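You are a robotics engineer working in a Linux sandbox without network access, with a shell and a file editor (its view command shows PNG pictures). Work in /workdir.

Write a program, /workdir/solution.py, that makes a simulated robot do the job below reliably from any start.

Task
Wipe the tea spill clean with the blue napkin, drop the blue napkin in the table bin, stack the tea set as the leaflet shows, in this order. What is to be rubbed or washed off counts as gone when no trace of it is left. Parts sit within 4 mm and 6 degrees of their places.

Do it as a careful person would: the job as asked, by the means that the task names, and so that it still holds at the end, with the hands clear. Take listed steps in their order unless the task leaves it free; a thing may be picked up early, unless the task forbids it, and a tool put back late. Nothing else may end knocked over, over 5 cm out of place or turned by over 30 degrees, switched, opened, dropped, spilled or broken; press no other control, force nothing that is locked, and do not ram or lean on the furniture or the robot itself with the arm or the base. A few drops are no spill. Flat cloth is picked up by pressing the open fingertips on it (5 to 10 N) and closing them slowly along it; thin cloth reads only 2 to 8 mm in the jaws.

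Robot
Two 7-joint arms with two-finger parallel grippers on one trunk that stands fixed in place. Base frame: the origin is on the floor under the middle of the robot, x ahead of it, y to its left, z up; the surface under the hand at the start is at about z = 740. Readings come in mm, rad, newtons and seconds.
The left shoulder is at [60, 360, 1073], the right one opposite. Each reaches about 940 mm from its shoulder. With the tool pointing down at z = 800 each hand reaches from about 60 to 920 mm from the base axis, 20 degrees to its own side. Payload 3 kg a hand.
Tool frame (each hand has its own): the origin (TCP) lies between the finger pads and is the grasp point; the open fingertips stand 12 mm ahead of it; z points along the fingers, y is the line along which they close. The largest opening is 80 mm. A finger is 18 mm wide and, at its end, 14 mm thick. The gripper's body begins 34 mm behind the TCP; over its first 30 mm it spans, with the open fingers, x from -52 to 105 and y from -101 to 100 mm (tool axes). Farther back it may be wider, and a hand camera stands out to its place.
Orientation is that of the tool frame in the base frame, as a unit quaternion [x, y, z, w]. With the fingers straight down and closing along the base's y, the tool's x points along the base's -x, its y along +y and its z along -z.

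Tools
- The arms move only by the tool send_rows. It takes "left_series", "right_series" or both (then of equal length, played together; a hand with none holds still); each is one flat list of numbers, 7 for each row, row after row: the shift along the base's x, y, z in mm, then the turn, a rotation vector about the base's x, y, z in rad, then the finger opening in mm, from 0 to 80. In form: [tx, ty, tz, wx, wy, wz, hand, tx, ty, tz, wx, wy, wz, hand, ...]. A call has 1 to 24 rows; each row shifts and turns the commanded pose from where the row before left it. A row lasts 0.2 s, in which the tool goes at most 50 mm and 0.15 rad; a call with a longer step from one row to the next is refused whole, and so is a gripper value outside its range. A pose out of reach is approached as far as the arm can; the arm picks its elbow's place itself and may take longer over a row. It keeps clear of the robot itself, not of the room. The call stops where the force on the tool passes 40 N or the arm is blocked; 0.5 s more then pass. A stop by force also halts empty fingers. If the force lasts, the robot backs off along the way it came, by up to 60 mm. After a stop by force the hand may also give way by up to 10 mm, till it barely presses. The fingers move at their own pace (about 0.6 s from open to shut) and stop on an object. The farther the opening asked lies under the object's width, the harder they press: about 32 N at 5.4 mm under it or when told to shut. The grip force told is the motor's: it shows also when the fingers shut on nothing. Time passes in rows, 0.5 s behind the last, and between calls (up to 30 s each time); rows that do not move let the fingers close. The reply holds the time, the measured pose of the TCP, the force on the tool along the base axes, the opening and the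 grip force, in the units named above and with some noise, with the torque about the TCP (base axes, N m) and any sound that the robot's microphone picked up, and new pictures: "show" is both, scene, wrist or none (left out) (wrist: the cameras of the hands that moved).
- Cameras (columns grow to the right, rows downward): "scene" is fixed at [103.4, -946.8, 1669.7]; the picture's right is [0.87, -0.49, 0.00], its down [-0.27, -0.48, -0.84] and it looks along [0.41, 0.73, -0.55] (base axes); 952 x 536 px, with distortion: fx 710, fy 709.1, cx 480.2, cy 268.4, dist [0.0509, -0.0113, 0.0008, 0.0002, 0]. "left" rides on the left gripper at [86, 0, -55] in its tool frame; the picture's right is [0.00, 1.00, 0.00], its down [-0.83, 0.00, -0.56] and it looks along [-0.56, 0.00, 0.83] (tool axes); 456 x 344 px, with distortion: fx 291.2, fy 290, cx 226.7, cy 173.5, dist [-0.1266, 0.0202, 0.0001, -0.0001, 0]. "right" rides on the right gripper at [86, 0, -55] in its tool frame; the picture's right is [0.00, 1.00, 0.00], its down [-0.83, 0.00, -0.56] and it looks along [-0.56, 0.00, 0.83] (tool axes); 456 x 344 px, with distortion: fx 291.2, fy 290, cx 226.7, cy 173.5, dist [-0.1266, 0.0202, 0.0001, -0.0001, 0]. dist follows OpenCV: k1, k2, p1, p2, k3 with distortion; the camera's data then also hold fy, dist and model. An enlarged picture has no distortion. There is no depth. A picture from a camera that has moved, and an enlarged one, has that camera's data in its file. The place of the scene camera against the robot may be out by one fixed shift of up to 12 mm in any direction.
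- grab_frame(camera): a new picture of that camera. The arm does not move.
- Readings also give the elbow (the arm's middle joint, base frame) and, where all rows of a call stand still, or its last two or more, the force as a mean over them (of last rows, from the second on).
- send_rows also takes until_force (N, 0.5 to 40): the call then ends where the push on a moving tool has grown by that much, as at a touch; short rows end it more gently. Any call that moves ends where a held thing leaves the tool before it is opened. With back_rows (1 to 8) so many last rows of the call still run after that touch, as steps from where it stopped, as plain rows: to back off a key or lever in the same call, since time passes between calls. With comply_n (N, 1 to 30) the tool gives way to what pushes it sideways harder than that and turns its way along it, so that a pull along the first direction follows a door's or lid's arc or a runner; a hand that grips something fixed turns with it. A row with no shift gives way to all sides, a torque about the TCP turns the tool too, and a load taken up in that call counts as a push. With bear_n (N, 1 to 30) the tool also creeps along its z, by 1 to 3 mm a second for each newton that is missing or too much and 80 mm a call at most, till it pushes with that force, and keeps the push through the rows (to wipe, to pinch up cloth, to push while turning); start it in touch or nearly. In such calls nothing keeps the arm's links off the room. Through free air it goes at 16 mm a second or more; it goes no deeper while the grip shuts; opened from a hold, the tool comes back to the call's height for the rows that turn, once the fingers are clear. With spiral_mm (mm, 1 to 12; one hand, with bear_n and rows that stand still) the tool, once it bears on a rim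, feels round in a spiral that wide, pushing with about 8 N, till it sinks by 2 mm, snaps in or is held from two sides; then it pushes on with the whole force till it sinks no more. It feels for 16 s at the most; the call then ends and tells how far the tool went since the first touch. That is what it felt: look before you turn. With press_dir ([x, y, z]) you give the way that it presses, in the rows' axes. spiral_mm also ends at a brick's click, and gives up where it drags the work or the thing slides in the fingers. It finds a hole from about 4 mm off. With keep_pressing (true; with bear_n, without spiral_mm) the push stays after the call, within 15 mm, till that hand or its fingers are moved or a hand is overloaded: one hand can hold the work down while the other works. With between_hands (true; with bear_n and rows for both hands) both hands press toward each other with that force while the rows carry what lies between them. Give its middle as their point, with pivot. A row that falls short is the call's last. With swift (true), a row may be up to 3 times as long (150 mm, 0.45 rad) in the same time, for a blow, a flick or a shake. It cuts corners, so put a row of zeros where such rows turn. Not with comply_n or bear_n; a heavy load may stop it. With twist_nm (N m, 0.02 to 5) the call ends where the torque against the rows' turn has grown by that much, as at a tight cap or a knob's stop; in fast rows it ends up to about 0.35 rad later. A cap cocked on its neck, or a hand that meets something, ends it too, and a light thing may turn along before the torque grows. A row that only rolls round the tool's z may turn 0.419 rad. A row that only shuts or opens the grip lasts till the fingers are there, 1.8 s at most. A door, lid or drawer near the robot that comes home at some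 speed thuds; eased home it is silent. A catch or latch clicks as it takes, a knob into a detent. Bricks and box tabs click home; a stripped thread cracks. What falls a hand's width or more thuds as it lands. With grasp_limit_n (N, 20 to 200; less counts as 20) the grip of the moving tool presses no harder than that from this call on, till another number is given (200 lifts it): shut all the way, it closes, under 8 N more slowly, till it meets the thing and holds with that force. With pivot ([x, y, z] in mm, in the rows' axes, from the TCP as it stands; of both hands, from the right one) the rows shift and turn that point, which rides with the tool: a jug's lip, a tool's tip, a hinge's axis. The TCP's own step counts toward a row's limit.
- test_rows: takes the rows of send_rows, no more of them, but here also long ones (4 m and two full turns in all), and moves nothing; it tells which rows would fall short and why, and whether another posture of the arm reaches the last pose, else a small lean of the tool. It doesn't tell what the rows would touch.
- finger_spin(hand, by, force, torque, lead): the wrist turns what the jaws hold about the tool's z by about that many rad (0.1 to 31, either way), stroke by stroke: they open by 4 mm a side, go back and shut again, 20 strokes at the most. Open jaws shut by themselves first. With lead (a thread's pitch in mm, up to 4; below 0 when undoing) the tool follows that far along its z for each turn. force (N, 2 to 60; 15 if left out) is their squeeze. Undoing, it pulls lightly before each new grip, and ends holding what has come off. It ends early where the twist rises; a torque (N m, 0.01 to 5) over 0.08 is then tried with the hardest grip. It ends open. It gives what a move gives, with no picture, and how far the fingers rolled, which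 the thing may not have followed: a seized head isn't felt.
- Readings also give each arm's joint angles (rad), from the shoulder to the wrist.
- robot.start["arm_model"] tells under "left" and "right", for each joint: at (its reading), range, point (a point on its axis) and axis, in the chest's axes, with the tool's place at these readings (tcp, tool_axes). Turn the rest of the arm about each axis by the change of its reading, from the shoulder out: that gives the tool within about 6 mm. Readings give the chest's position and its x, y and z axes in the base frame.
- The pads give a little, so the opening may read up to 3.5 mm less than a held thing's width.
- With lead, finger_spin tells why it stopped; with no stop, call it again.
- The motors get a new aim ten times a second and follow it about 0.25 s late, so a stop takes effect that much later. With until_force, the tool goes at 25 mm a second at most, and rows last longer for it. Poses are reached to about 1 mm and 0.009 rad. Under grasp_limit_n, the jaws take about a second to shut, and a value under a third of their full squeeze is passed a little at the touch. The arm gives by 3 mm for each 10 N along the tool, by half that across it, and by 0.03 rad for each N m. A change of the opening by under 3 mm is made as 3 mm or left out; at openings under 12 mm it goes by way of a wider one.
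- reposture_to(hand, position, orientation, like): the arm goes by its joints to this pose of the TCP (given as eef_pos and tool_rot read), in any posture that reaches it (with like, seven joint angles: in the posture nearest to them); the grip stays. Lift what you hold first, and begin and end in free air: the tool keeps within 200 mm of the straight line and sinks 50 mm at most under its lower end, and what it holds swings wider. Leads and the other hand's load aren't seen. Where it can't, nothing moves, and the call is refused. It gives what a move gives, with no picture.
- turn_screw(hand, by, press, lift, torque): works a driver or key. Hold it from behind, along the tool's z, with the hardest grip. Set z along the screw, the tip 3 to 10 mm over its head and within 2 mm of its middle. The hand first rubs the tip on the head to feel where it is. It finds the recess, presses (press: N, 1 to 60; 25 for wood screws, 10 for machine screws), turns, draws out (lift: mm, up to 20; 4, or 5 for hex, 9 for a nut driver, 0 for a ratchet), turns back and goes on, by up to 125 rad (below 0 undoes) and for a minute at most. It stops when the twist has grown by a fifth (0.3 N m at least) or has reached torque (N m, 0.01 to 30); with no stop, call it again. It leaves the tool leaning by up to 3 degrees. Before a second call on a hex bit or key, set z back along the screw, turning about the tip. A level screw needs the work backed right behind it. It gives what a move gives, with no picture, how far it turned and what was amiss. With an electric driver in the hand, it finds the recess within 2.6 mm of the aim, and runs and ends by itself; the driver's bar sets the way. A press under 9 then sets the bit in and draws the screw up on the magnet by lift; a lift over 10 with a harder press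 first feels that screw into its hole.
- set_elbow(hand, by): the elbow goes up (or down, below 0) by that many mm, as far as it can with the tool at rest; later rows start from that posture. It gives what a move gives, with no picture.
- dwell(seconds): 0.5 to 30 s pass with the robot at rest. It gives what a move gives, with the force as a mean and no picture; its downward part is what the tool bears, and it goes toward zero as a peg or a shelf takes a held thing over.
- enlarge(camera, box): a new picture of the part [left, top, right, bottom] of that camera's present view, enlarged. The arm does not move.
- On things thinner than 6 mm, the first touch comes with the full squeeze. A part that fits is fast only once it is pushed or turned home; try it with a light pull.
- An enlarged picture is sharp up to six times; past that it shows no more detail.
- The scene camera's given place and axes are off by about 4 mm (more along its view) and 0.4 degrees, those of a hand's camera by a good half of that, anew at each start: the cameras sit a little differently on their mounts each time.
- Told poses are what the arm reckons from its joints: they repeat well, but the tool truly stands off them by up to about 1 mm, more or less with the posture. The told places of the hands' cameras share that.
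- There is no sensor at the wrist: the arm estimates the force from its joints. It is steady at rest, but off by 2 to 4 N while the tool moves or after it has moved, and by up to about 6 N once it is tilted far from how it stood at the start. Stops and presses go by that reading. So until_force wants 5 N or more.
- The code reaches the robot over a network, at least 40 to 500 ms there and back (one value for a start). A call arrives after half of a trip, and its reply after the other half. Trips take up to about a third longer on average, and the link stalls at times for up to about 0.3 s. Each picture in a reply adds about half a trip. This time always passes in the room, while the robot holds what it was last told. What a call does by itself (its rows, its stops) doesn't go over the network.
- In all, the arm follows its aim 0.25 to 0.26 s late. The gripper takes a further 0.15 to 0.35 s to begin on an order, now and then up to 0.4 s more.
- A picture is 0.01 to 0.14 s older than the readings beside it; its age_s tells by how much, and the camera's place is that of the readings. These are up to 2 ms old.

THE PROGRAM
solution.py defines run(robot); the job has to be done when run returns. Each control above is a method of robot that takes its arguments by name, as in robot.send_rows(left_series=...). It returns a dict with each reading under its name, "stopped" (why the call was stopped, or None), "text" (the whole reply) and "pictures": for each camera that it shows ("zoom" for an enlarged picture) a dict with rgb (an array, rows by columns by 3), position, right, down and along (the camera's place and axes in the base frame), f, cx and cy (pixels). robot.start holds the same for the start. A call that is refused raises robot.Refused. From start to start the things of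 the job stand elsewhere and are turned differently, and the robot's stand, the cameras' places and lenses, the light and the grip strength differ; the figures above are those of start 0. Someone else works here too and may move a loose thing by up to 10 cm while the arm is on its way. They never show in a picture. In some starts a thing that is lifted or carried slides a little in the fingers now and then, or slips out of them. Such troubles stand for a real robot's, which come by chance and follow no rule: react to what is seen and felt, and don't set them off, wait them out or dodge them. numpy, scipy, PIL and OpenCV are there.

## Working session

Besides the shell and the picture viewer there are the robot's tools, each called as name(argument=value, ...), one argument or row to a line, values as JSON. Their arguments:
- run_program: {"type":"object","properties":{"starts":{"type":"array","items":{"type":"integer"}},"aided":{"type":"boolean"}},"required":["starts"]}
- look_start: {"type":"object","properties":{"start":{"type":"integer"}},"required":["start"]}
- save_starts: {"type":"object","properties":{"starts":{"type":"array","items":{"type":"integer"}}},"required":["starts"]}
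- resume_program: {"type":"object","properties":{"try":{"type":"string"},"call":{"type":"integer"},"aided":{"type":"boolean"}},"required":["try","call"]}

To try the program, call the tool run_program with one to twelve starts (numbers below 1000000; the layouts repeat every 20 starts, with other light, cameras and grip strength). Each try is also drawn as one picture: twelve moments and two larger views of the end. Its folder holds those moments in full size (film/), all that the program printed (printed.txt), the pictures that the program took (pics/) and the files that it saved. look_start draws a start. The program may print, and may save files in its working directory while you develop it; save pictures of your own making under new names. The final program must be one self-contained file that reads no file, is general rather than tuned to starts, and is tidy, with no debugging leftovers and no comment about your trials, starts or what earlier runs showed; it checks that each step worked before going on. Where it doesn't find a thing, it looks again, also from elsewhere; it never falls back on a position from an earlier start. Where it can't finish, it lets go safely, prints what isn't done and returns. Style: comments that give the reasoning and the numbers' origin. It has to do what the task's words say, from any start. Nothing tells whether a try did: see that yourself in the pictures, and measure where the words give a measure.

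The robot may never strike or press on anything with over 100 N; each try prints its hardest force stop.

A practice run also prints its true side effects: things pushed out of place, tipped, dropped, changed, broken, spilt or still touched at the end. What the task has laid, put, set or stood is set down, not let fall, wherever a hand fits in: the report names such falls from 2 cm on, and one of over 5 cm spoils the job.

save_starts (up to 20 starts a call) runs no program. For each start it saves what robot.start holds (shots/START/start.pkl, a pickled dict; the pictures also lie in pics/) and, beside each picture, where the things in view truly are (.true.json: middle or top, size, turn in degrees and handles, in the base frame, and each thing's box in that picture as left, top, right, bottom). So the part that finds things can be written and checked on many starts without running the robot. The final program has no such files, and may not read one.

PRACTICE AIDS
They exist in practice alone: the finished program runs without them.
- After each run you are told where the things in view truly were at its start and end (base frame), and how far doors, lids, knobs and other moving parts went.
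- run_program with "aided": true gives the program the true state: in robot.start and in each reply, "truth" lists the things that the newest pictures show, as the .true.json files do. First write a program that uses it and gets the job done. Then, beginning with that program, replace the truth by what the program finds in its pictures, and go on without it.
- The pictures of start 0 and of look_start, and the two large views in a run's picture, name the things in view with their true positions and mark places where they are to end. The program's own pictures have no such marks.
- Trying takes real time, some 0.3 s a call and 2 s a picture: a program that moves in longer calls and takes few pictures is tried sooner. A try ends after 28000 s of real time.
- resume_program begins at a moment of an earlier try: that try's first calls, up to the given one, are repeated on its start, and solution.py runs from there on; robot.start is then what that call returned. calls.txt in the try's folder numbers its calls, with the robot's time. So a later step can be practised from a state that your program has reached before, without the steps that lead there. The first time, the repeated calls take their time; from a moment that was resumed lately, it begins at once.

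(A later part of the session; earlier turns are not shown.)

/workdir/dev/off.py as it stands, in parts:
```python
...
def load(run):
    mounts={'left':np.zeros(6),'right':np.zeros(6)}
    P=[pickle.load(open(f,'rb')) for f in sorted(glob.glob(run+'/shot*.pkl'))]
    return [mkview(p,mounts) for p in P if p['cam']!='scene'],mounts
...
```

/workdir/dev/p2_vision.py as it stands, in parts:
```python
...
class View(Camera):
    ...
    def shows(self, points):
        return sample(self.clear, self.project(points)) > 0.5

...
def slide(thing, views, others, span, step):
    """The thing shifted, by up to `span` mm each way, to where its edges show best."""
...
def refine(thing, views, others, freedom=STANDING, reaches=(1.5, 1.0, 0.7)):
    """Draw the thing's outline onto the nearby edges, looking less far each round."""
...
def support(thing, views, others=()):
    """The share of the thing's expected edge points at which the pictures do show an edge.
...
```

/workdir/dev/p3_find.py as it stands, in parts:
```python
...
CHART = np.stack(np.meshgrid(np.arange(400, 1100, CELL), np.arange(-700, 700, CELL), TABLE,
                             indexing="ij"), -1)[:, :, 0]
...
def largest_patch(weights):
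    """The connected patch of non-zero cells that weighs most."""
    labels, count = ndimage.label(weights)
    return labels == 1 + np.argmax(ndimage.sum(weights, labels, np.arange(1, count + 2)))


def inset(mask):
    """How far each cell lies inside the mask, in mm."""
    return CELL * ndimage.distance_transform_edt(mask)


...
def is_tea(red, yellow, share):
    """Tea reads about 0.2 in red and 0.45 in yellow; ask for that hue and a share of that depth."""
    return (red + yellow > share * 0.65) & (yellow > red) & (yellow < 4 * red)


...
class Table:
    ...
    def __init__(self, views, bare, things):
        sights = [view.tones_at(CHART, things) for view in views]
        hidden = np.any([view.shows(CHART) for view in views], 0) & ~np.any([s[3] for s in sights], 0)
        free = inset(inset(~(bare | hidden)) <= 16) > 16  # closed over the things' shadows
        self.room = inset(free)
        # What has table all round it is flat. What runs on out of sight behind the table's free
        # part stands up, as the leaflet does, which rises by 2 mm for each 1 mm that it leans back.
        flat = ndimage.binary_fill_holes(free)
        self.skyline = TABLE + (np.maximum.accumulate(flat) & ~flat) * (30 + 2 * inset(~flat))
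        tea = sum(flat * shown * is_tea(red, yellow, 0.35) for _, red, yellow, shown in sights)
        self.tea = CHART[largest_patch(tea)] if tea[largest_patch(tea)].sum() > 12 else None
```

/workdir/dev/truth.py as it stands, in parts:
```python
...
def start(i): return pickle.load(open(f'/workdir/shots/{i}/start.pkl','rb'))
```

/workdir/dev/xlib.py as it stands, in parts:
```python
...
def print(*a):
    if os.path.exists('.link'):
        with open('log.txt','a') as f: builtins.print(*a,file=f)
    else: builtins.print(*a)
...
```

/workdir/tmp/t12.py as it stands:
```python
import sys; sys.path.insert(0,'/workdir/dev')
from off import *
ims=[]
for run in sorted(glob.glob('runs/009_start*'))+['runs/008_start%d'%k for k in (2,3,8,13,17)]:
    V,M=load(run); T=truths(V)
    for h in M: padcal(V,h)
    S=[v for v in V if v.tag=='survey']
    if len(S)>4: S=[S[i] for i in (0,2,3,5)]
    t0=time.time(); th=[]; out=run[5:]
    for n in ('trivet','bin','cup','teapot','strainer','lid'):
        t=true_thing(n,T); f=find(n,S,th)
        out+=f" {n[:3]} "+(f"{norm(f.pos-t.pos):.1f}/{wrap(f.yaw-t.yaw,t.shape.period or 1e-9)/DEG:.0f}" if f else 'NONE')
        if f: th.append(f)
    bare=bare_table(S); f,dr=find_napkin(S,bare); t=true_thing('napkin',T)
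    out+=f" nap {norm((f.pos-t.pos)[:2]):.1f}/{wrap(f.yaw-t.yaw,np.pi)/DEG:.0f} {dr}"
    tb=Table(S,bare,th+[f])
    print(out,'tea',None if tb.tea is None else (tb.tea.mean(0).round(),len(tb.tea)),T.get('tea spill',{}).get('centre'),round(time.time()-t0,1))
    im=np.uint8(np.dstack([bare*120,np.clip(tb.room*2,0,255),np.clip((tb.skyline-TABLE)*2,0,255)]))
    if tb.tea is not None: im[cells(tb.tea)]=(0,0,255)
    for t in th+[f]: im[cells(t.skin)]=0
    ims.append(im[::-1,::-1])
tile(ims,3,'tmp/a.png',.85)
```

View /workdir/tmp/a.png

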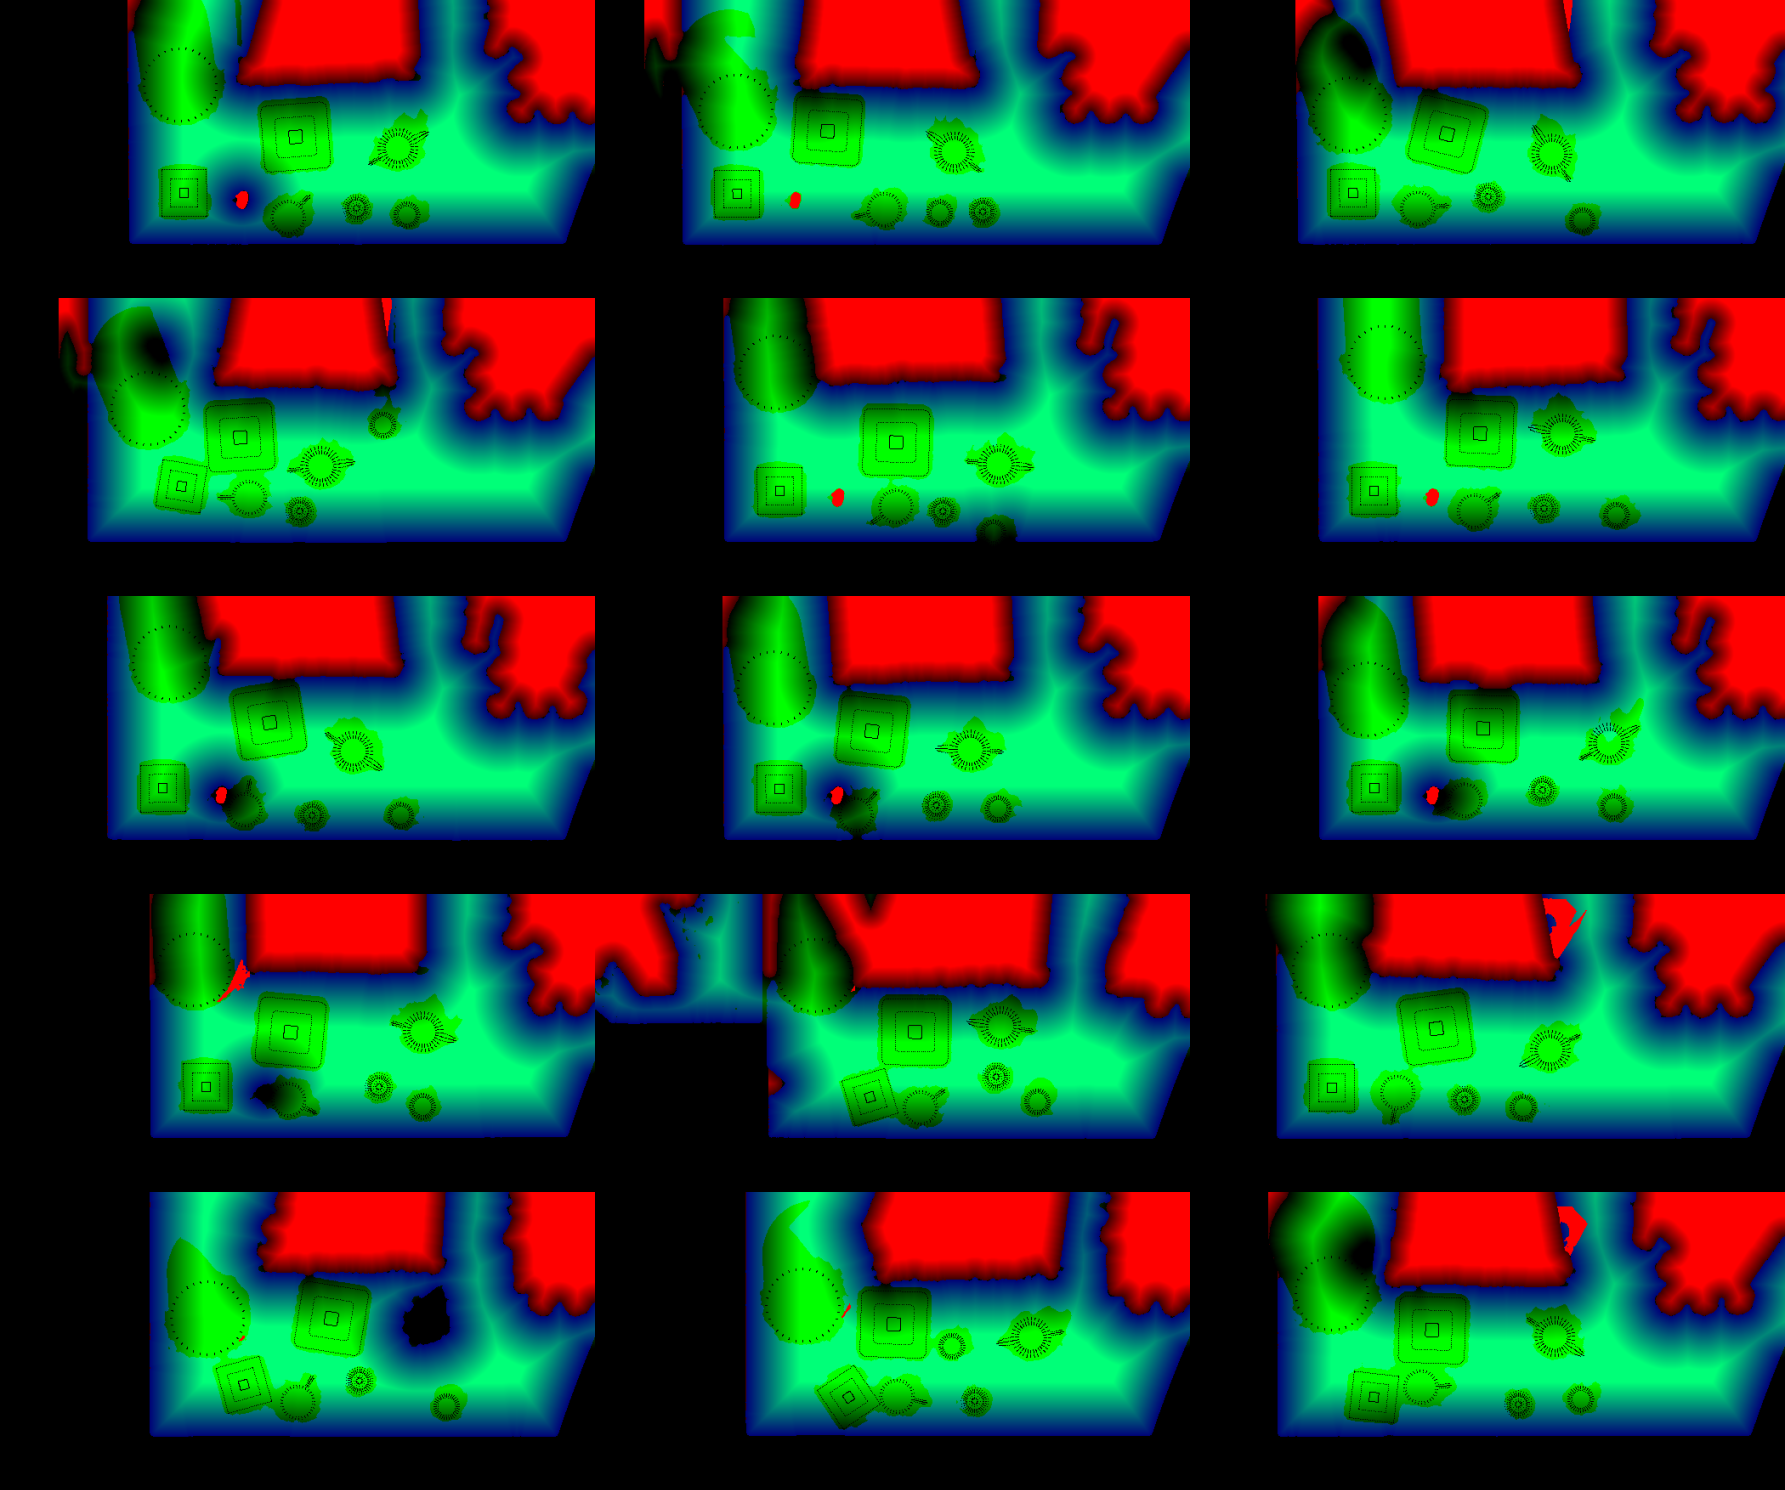

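```bash
cd /workdir && python3 - <<'E'
s=open('/workdir/dev/p3_find.py').read()
a=s.index('        tea = sum(flat')
s=s[:a]+'''        # A stain on the table shows at the same place from everywhere; the leaflet's browns don't.
        votes = sum(shown * np.where(is_tea(red, yellow, 0.5), 1, -1) for _, red, yellow, shown in sights)
        self.tea = CHART[largest_patch(np.maximum(votes, 0) * (inset(flat) > 40) * ~bare)]


'''
open('/workdir/dev/p3_find.py','w').write(s)
s=open('/workdir/tmp/t12.py').read()
s=s.replace("None if tb.tea is None else","None if not len(tb.tea) else")
s=s.replace("        if f: th.append(f)","        out+=str([int(100*support(refine(slide(f or t,[v],th,4,1),[v],th),[v],th)) for v in S if v.shows(t.skin).mean()>.6]).replace(' ','') if n in('cup','teapot') else ''\n        if f: th.append(f)")
s=s.replace("(2,3,8,13,17)","(2,3,8,11,13,15,16,17,19)")
open('/workdir/tmp/t12.py','w').write(s)
E
export OMP_NUM_THREADS=1; python3 tmp/t12.py
```

```text
009_start1 tri 3.2/0 bin 1.0/0 cup 0.6/-0[71,73] tea 1.1/-1[66,72,70] str 0.7/-0 lid 0.1/-0 nap 0.7/-0 True tea (array([629., 128., 740.]), 135) [630.0, 125.0, 740.0] 5.2
009_start10 tri 5.5/0 bin 3.6/-0 cup 1.8/-0[68,67,70] tea 1.6/-0[69,74,69] str 0.5/-0 lid 0.5/0 nap 2.7/-0 True tea (array([629., 227., 740.]), 130) [630.0, 225.0, 740.0] 5.2
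009_start12 tri 2.2/1 bin 2.6/0 cup 1.3/1[62,60,73] tea 0.7/0[72,73,71] str 0.0/0 lid 1.3/-0 nap 0.5/0 True tea None [630.0, 175.0, 740.0] 5.5
009_start14 tri 2.6/1 bin 3.0/-0 cup 0.9/-0[66,78,73] tea 1.2/-0[60,73,70] str 1.8/0 lid 0.6/-0 nap 2.2/-0 True tea (array([630., 219., 740.]), 20) [630.0, 225.0, 740.0] 5.3
009_start18 tri 1.7/1 bin 0.8/-0 cup 1.0/-1[69,60,71] tea 0.9/0[70,69] str 1.0/0 lid 0.5/0 nap 0.8/-0 True tea (array([630., 127., 740.]), 133) [630.0, 125.0, 740.0] 5.1
009_start4 tri 3.2/1 bin 1.6/-0 cup 3.0/0[69,76] tea 1.5/0[68,75,74] str 0.6/-0 lid 1.5/0 nap 1.1/0 True tea (array([630., 128., 740.]), 136) [630.0, 125.0, 740.0] 5.2
009_start5 tri 4.2/-0 bin 1.8/0 cup 3.0/1[75,72,75] tea 1.4/-1[79,68,69] str 0.6/0 lid 1.6/0 nap 1.3/-0 True tea (array([630., 177., 740.]), 136) [630.0, 175.0, 740.0] 5.3
009_start6 tri 1.3/-0 bin 0.5/-0 cup 0.8/0[67,76,71] tea 1.5/0[75,72,67] str 0.8/0 lid 1.6/0 nap 0.4/-0 True tea (array([629., 128., 740.]), 143) [630.0, 125.0, 740.0] 5.4
009_start7 tri 2.6/-0 bin 1.0/0 cup 1.5/-0[69,74,72] tea 0.5/0[68,64] str 0.6/-0 lid 0.6/-0 nap 1.1/-0 True tea (array([631., 127., 740.]), 125) [630.0, 125.0, 740.0] 5.4
009_start9 tri 1.6/-0 bin 0.9/0 cup 1.2/1[76,67] tea 1.7/0[71,73] str 1.4/-0 lid 0.7/-0 nap 0.8/-0 True tea (array([630.,  76., 740.]), 125) [630.0, 75.0, 740.0] 5.3
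008_start2 tri 1.9/1 bin 0.4/0 cup 1.1/-0[69,73,79] tea 1.2/1[63,71,79] str 2.1/0 lid 0.1/0 nap 0.0/-0 True tea None [630.0, 25.0, 740.0] 5.8
008_start3 tri 2.8/-0 bin 3.4/0 cup 2.8/-1[64,71] tea 1.7/0[67,72,74] str 0.6/0 lid 0.8/-0 nap 2.0/-0 True tea None [630.0, 225.0, 740.0] 5.8
008_start8 tri 1.9/-0 bin 0.7/-0 cup 0.9/0[70,76,73] tea NONE[61,66] str 0.8/-0 lid 0.5/0 nap 0.5/-0 True tea None [630.0, 75.0, 740.0] 7.7
008_start11 tri 2.0/-0 bin 1.6/0 cup 0.8/-0[62,79,69] tea 0.7/-0[75,80,69] str 1.2/0 lid 0.6/-0 nap 0.8/-0 True tea (array([628., 228., 740.]), 127) [630.0, 225.0, 740.0] 5.7
008_start13 tri 1.7/0 bin 2.3/-0 cup 2.1/1[64,73,77] tea 2.1/0[70] str 0.9/0 lid 1.6/0 nap 2.1/-0 True tea None [630.0, 75.0, 740.0] 5.1
008_start15 tri 0.7/0 bin 0.3/0 cup 0.2/-0[77,65,80] tea 1.8/1[69] str 0.4/0 lid 0.7/0 nap 1.2/-0 True tea (array([631.,  26., 740.]), 84) [630.0, 25.0, 740.0] 4.9
008_start16 tri 0.5/-0 bin 1.5/-0 cup 0.6/-1[64,69,71] tea 1.2/-1[69,79] str 1.5/-0 lid 1.2/0 nap 1.1/-0 True tea (array([637., 126., 740.]), 24) [630.0, 125.0, 740.0] 5.4
008_start17 tri 2.0/0 bin 3.7/-0 cup 1.3/1[71,83,75] tea 0.1/-1[73,70,76] str 0.7/-0 lid 0.7/-0 nap 0.9/0 True tea None [630.0, 225.0, 740.0] 6.0
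008_start19 tri 1.3/-0 bin 3.5/-0 cup 2.1/1[61,84,72] tea 0.7/-0[71,80] str 1.1/-0 lid 0.8/0 nap 0.4/-0 True tea (array([634., 127., 740.]), 61) [630.0, 125.0, 740.0] 5.5
```

```bash
cd /workdir && python3 - <<'E'
import pickle,numpy as np
for s in range(20):
    d=pickle.load(open(f'shots/{s}/start.pkl','rb'))
    print(s,d['left_eef_pos'],d['right_eef_pos'],d['chest position'],d['left_gripper_width'],d['left_tool_rot'])
print([k for k in d])
print(d['arm_model']['left'])
E
grep -h -i -o "stop[^\[]*" runs/*/log.txt runs/*/printed.txt | sort | uniq -c | sort -rn | head -20; cat runs/007*/calls.txt | head -20
```

```text
0 [564.1, 291.9, 1112.5] [518.3, -138.3, 1067.3] [-0.1, 0.0, 1072.9] 80.1 [0.0, 1.0, 0.001, 0.001]
1 [566.1, 227.2, 1133.8] [577.9, -148.1, 1062.9] [-0.0, -0.0, 1073.1] 79.9 [0.0, 1.0, 0.0, 0.0]
2 [536.1, 218.7, 1071.8] [455.1, -254.0, 1063.1] [-0.1, 0.0, 1072.9] 80.0 [0.0, 1.0, 0.0, 0.0]
3 [555.4, 403.3, 1158.8] [644.9, -172.2, 1054.9] [-0.2, -0.2, 1073.0] 80.0 [0.0, 1.0, 0.0, 0.0]
4 [521.1, 248.4, 1122.8] [567.0, -189.7, 1152.4] [-0.0, 0.0, 1073.1] 80.0 [0.0, 1.0, 0.0, 0.0]
5 [590.2, 316.2, 1057.6] [622.9, -181.5, 1100.4] [0.1, 0.1, 1073.0] 79.9 [0.0, 1.0, 0.001, 0.0]
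6 [552.8, 275.8, 1088.7] [482.4, -197.1, 1127.6] [-0.1, 0.2, 1072.9] 80.2 [0.0, 1.0, 0.0, -0.001]
7 [547.4, 213.5, 1143.8] [586.7, -276.5, 1058.0] [-0.0, 0.0, 1073.0] 79.9 [0.0, 1.0, 0.0, 0.0]
8 [629.8, 295.9, 1154.0] [519.2, -199.6, 1073.4] [0.0, 0.1, 1072.9] 80.0 [0.0, 1.0, 0.0, 0.0]
9 [503.3, 190.2, 1074.8] [602.0, -326.1, 1074.1] [-0.3, -0.0, 1073.1] 80.0 [0.0, 1.0, 0.0, 0.0]
10 [479.5, 364.1, 1086.7] [614.9, -192.1, 1084.7] [-0.1, -0.1, 1073.0] 80.0 [0.0, 1.0, 0.0, -0.001]
11 [544.1, 372.7, 1142.1] [578.2, -165.6, 1103.0] [0.1, 0.2, 1073.1] 79.9 [0.0, 1.0, 0.0, 0.0]
12 [476.8, 289.4, 1137.6] [517.0, -133.3, 1115.5] [-0.0, 0.1, 1073.1] 80.1 [0.0, 1.0, 0.0, 0.0]
13 [614.6, 237.7, 1093.3] [554.4, -203.4, 1074.7] [0.1, -0.1, 1073.1] 79.9 [0.0, 1.0, 0.0, 0.0]
14 [444.6, 255.9, 1128.8] [535.4, -107.3, 1098.5] [-0.0, -0.1, 1072.8] 80.0 [0.0, 1.0, 0.001, 0.0]
15 [641.8, 157.6, 1130.9] [490.7, -275.1, 1090.6] [0.1, 0.1, 1073.1] 80.0 [0.0, 1.0, 0.0, 0.0]
16 [575.8, 335.0, 1061.8] [619.0, -204.8, 1062.6] [0.1, -0.0, 1073.1] 79.9 [-0.001, 1.0, 0.0, 0.0]
17 [428.4, 314.4, 1077.1] [614.0, -118.2, 1125.0] [0.0, 0.1, 1073.1] 80.1 [0.0, 1.0, 0.0, 0.0]
18 [469.1, 245.7, 1098.2] [551.8, -217.5, 1058.2] [-0.1, -0.2, 1073.0] 80.0 [0.0, 1.0, 0.0, 0.0]
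19 [549.9, 203.8, 1087.3] [578.2, -215.8, 1099.9] [0.1, 0.1, 1073.0] 80.0 [0.0, 1.0, 0.0, 0.0]
['stopped', 'text', 'time', 'left_eef_pos', 'left_tool_rot', 'left_contact_force', 'left_ft_torque', 'left_gripper_width', 'left_grasp_force', 'left_joint angles', 'left_elbow', 'right_eef_pos', 'right_tool_rot', 'right_contact_force', 'right_ft_torque', 'right_gripper_width', 'right_grasp_force', 'right_joint angles', 'right_elbow', 'chest position', 'chest axes', 'pictures', 'arm_model']
{'at': [0.19705, -0.11222, 0.10838, 2.1567, 0.01326, 1.09694, 0.29915], 'range': [[-2.86234, 2.86234], [-1.72788, 1.72788], [-2.86234, 2.86234], [0.10472, 3.03687], [-2.86234, 2.86234], [-0.57596, 3.12414], [-3.64774, 2.07694]], 'point': [[60.0, 360.0, 0.0], [60.0, 360.0, 0.0], [25.3, 366.9, 314.0], [103.5, 342.2, 323.2], [465.6, 229.6, 221.2], [465.6, 229.6, 221.2], [549.7, 203.7, 114.2]], 'axis': [[0.0, 0.0, -1.0], [0.1958, 0.9806, 0.0], [0.1098, -0.0219, -0.9937], [0.3001, 0.9538, 0.0121], [-0.8502, 0.2617, 0.4567], [0.2944, 0.9557, 0.0004], [0.0003, -0.0005, 1.0]], 'slides': [False, False, False, False, False, False, False], 'tcp': [549.7, 203.8, 14.2], 'tool_axes': [[-1.0, -0.0003, 0.0003], [-0.0003, 1.0, 0.0005], [-0.0003, 0.0005, -1.0]]}
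      6 stops so far: 1, the hardest at 50 N']
      4 stopped in row 5 (left hand): the force on the tool changed by as much 
      3 stopped in row 7 (right hand): the force on the tool changed by as muc 
      2 stopped in row 6 (right hand): the force on the tool changed by as muc 
      1 stops so far: 1, the hardest at 50 N
      1 stopped in row 8 (left hand): the force on the tool changed by as much as was asked; the commanded pose now lies on the row's line, as far along as the tool got"]
      1 stopped in row 8 (left hand): the force on the tool changed by as much as was asked; the commanded pose now lies on the row's line, as far along as the tool got 
      1 stopped in row 7 (left hand): the force on the tool changed by as much 
      1 stopped in row 6 (left hand): the force on the tool changed by as much as was asked; the commanded pose now lies on the row's line, as far along as the tool got"]
      1 stopped in row 6 (left hand): the force on the tool changed by as much as was asked; the commanded pose now lies on the row's line, as far along as the tool got 
      1 stopped in row 6 (left hand): the force on the tool changed by as much 
      1 stopped in row 4 (left hand): the force on the tool changed by as much 
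      1 stopped in row 3 (right hand): the force on the tool changed by as muc 
1 3.2 s send_rows
2 6.7 s send_rows
3 7.5 s send_rows
4 8.6 s send_rows
5 8.7 s enlarge
6 9.0 s enlarge
7 10.7 s send_rows
8 11.7 s send_rows
9 11.9 s enlarge
10 12.1 s enlarge
11 15.4 s send_rows
12 16.5 s send_rows
13 16.6 s enlarge
14 16.9 s enlarge
1 2.3 s send_rows
2 3.4 s send_rows
3 6.4 s send_rows
4 6.6 s grab_frame
5 12.4 s send_rows
6 12.6 s grab_frame
```

```bash
cd /workdir && cat > solution.py <<'E'
import numpy as np, time
def run(robot):
    for rows in ([0,0,-100,0,0,0,80],[0,0,-100,0,0,0,80, 400,0,0,0,0,0,80,-400,0,0,0,0,0,80],[0,0,0,0,0,2.9,80],[0,-420,-45,0,0,0,80]):
        t=time.time(); r=robot.test_rows(left_series=rows); print(round(time.time()-t,1),{k:v for k,v in r.items() if k not in('pictures','truth')})
    r=robot.grab_frame(camera='left'); print({k:v for k,v in r.items() if k not in('pictures','truth')}, {k:v for k,v in r['pictures']['left'].items() if k!='rgb'})
    r=robot.send_rows(left_series=[40,0,0,0,0,0,80]*10+[-40,0,0,0,0,0,80]*10); print(r['text'],'|',r['stopped'])
    p=np.array(r['right_eef_pos']); d=(np.array([600,-450,770])-p)/12
    robot.send_rows(right_series=[*map(float,d),0,0,0,80]*12)
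    r=robot.send_rows(right_series=[0,0,-3,0,0,0,80]*12,until_force=8); print(r['right_eef_pos'],r['right_contact_force'],'|',r['stopped'])
    r=robot.send_rows(right_series=[0,0,10,0,0,0,80]*2); print(r['right_eef_pos'],r['right_contact_force'],'|',r['stopped'])
E
```

```text
(no output)
```

run_program(
  starts=[0],
  aided=true,
)

```text
start 0: the program ran to its end; ended at 9 s after 9 calls; force stops 0; side effects: none; picture: runs/010_start0/film.png
truly, at the start (base frame, mm): blue napkin middle [645.0, 265.0, 759.0], its own corners [[590.0, 317.0, 750.0], [590.0, 212.0, 752.0], [700.0, 212.0, 751.0], [700.0, 318.0, 751.0]], 100% lying open; tea spill middle [630.0, 125.0, 740.0], turned 0.0 degrees; square trivet middle [785.0, 57.0, 743.0], turned -95.0 degrees; tea cup middle [609.0, 20.0, 773.0], turned 61.0 degrees; teapot middle [774.0, -150.0, 777.0], turned -5.0 degrees; tea strainer middle [712.0, -309.0, 771.0], turned -23.0 degrees; teapot lid middle [554.0, -153.0, 756.0], turned 137.0 degrees
truly, at the end (base frame, mm): blue napkin middle [645.0, 265.0, 759.0], its own corners [[590.0, 317.0, 750.0], [590.0, 212.0, 752.0], [700.0, 212.0, 751.0], [700.0, 318.0, 751.0]], 100% lying open; tea spill middle [630.0, 125.0, 740.0], turned 0.0 degrees; square trivet middle [785.0, 57.0, 743.0], turned -95.0 degrees; tea cup middle [609.0, 20.0, 773.0], turned 61.0 degrees; teapot middle [774.0, -150.0, 777.0], turned -5.0 degrees; teapot lid middle [554.0, -153.0, 756.0], turned 137.0 degrees; white caddy lid middle [840.0, -530.0, 747.0], turned 0.0 degrees; yellow caddy lid middle [918.0, -530.0, 747.0], turned 0.0 degrees; table bin middle [881.0, 285.0, 790.0], turned 1.0 degrees; purple caddy lid middle [918.0, -610.0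, 747.0], turned 0.0 degrees; green caddy middle [995.0, -470.0, 769.0], turned -70.0 degrees; purple caddy middle [995.0, -550.0, 769.0], turned -70.0 degrees; yellow caddy middle [995.0, -630.0, 769.0], turned -90.0 degrees
 another posture of the arm reaches the last pose)'}
0.4 {'stopped': None, 'text': 'left hand would fall short: row 1 (row 1: joint 2, 7 at its end (1 is at the shoulder); short by 1.0 mm and 0.052 rad; another posture of the arm reaches the last pose)', 'left hand would fall short': 'row 1 (row 1: joint 2, 7 at its end (1 is at the shoulder); short by 1.0 mm and 0.052 rad; another posture of the arm reaches the last pose)'}
0.2 {'stopped': None, 'text': 'left hand would fall short: row 1 (row 1: the arm would meet the other arm; short by 79.0 mm and 0.0 rad; no clear posture reaches the last pose from here; it does with the tool turned by [-0.524, 0.0, 0.0] rad about the base axes)', 'left hand would fall short': 'row 1 (row 1: the arm would meet the other arm; short by 79.0 mm and 0.0 rad; no clear posture reaches the last pose from here; it does with the tool turned by [-0.524, 0.0, 0.0] rad about the base axes)'}
{'stopped': None, 'text': 'taken', 'taken': ''} {'position': array([ 477.8,  293.1, 1166.6]), 'right': array([0.0016, 1.    , 0.0011]), 'down': array([ 0.8265, -0.002 ,  0.5629]), 'along': array([ 5.629e-01,  1.000e-04, -8.265e-01]), 'f': 291.2, 'cx': 226.7, 'cy': 173.5, 'fy': 290.0, 'dist': array([-1.266e-01,  2.020e-02,  1.000e-04, -1.000e-04,  0.000e+00]), 'model': 'radial', 'age_s': 0.029}
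time: 2.9
left_eef_pos: [820.8, 291.8, 1112.6]
left_tool_rot: [0.0, 1.0, 0.0, 0.001]
left_contact_force: [-1.0, 0.9, -0.1]
left_ft_torque: [-0.35, 0.15, 0.06]
left_gripper_width: 80.1
left_grasp_force: 0.0
left_joint angles: [0.077, 0.934, 0.037, 0.527, -0.03, 1.681, 0.096]
left_elbow: [361.9, 334.0, 1195.1]
left hand out of reach, approached as far as the arm can: row 7 (row 7: the arm is stretched; short by 23.0 mm and 0.0 rad)
right_eef_pos: [518.3, -138.3, 1067.3]
right_tool_rot: [-0.001, 1.0, -0.001, -0.001]
right_contact_force: [0.3, -1.9, -1.4]
right_ft_torque: [0.23, 0.12, -0.1]
right_gripper_width: 80.1
right_grasp_force: 0.1
right_joint angles: [0.358, -0.108, 0.093, 2.204, 0.01, 1.047, 0.442]
right_elbow: [102.1, -336.3, 1395.9]
left joints allow a turn about the tool's z of: [3.84, -1.92]
chest position: [-0.1, 0.0, 1072.9]
chest axes: [[1.0, 0.0, 0.0], [0.0, 1.0, 0.0], [0.0, 0.0, 1.0]] | None
[599.7, -450.3, 752.3] [0.7, -2.2, -0.6] | stopped in row 8 (right hand): the force on the tool changed by as much as was asked; the commanded pose now lies on the row's line, as far along as the tool got
[599.3, -450.2, 771.9] [1.5, -2.3, -1.7] | None
```

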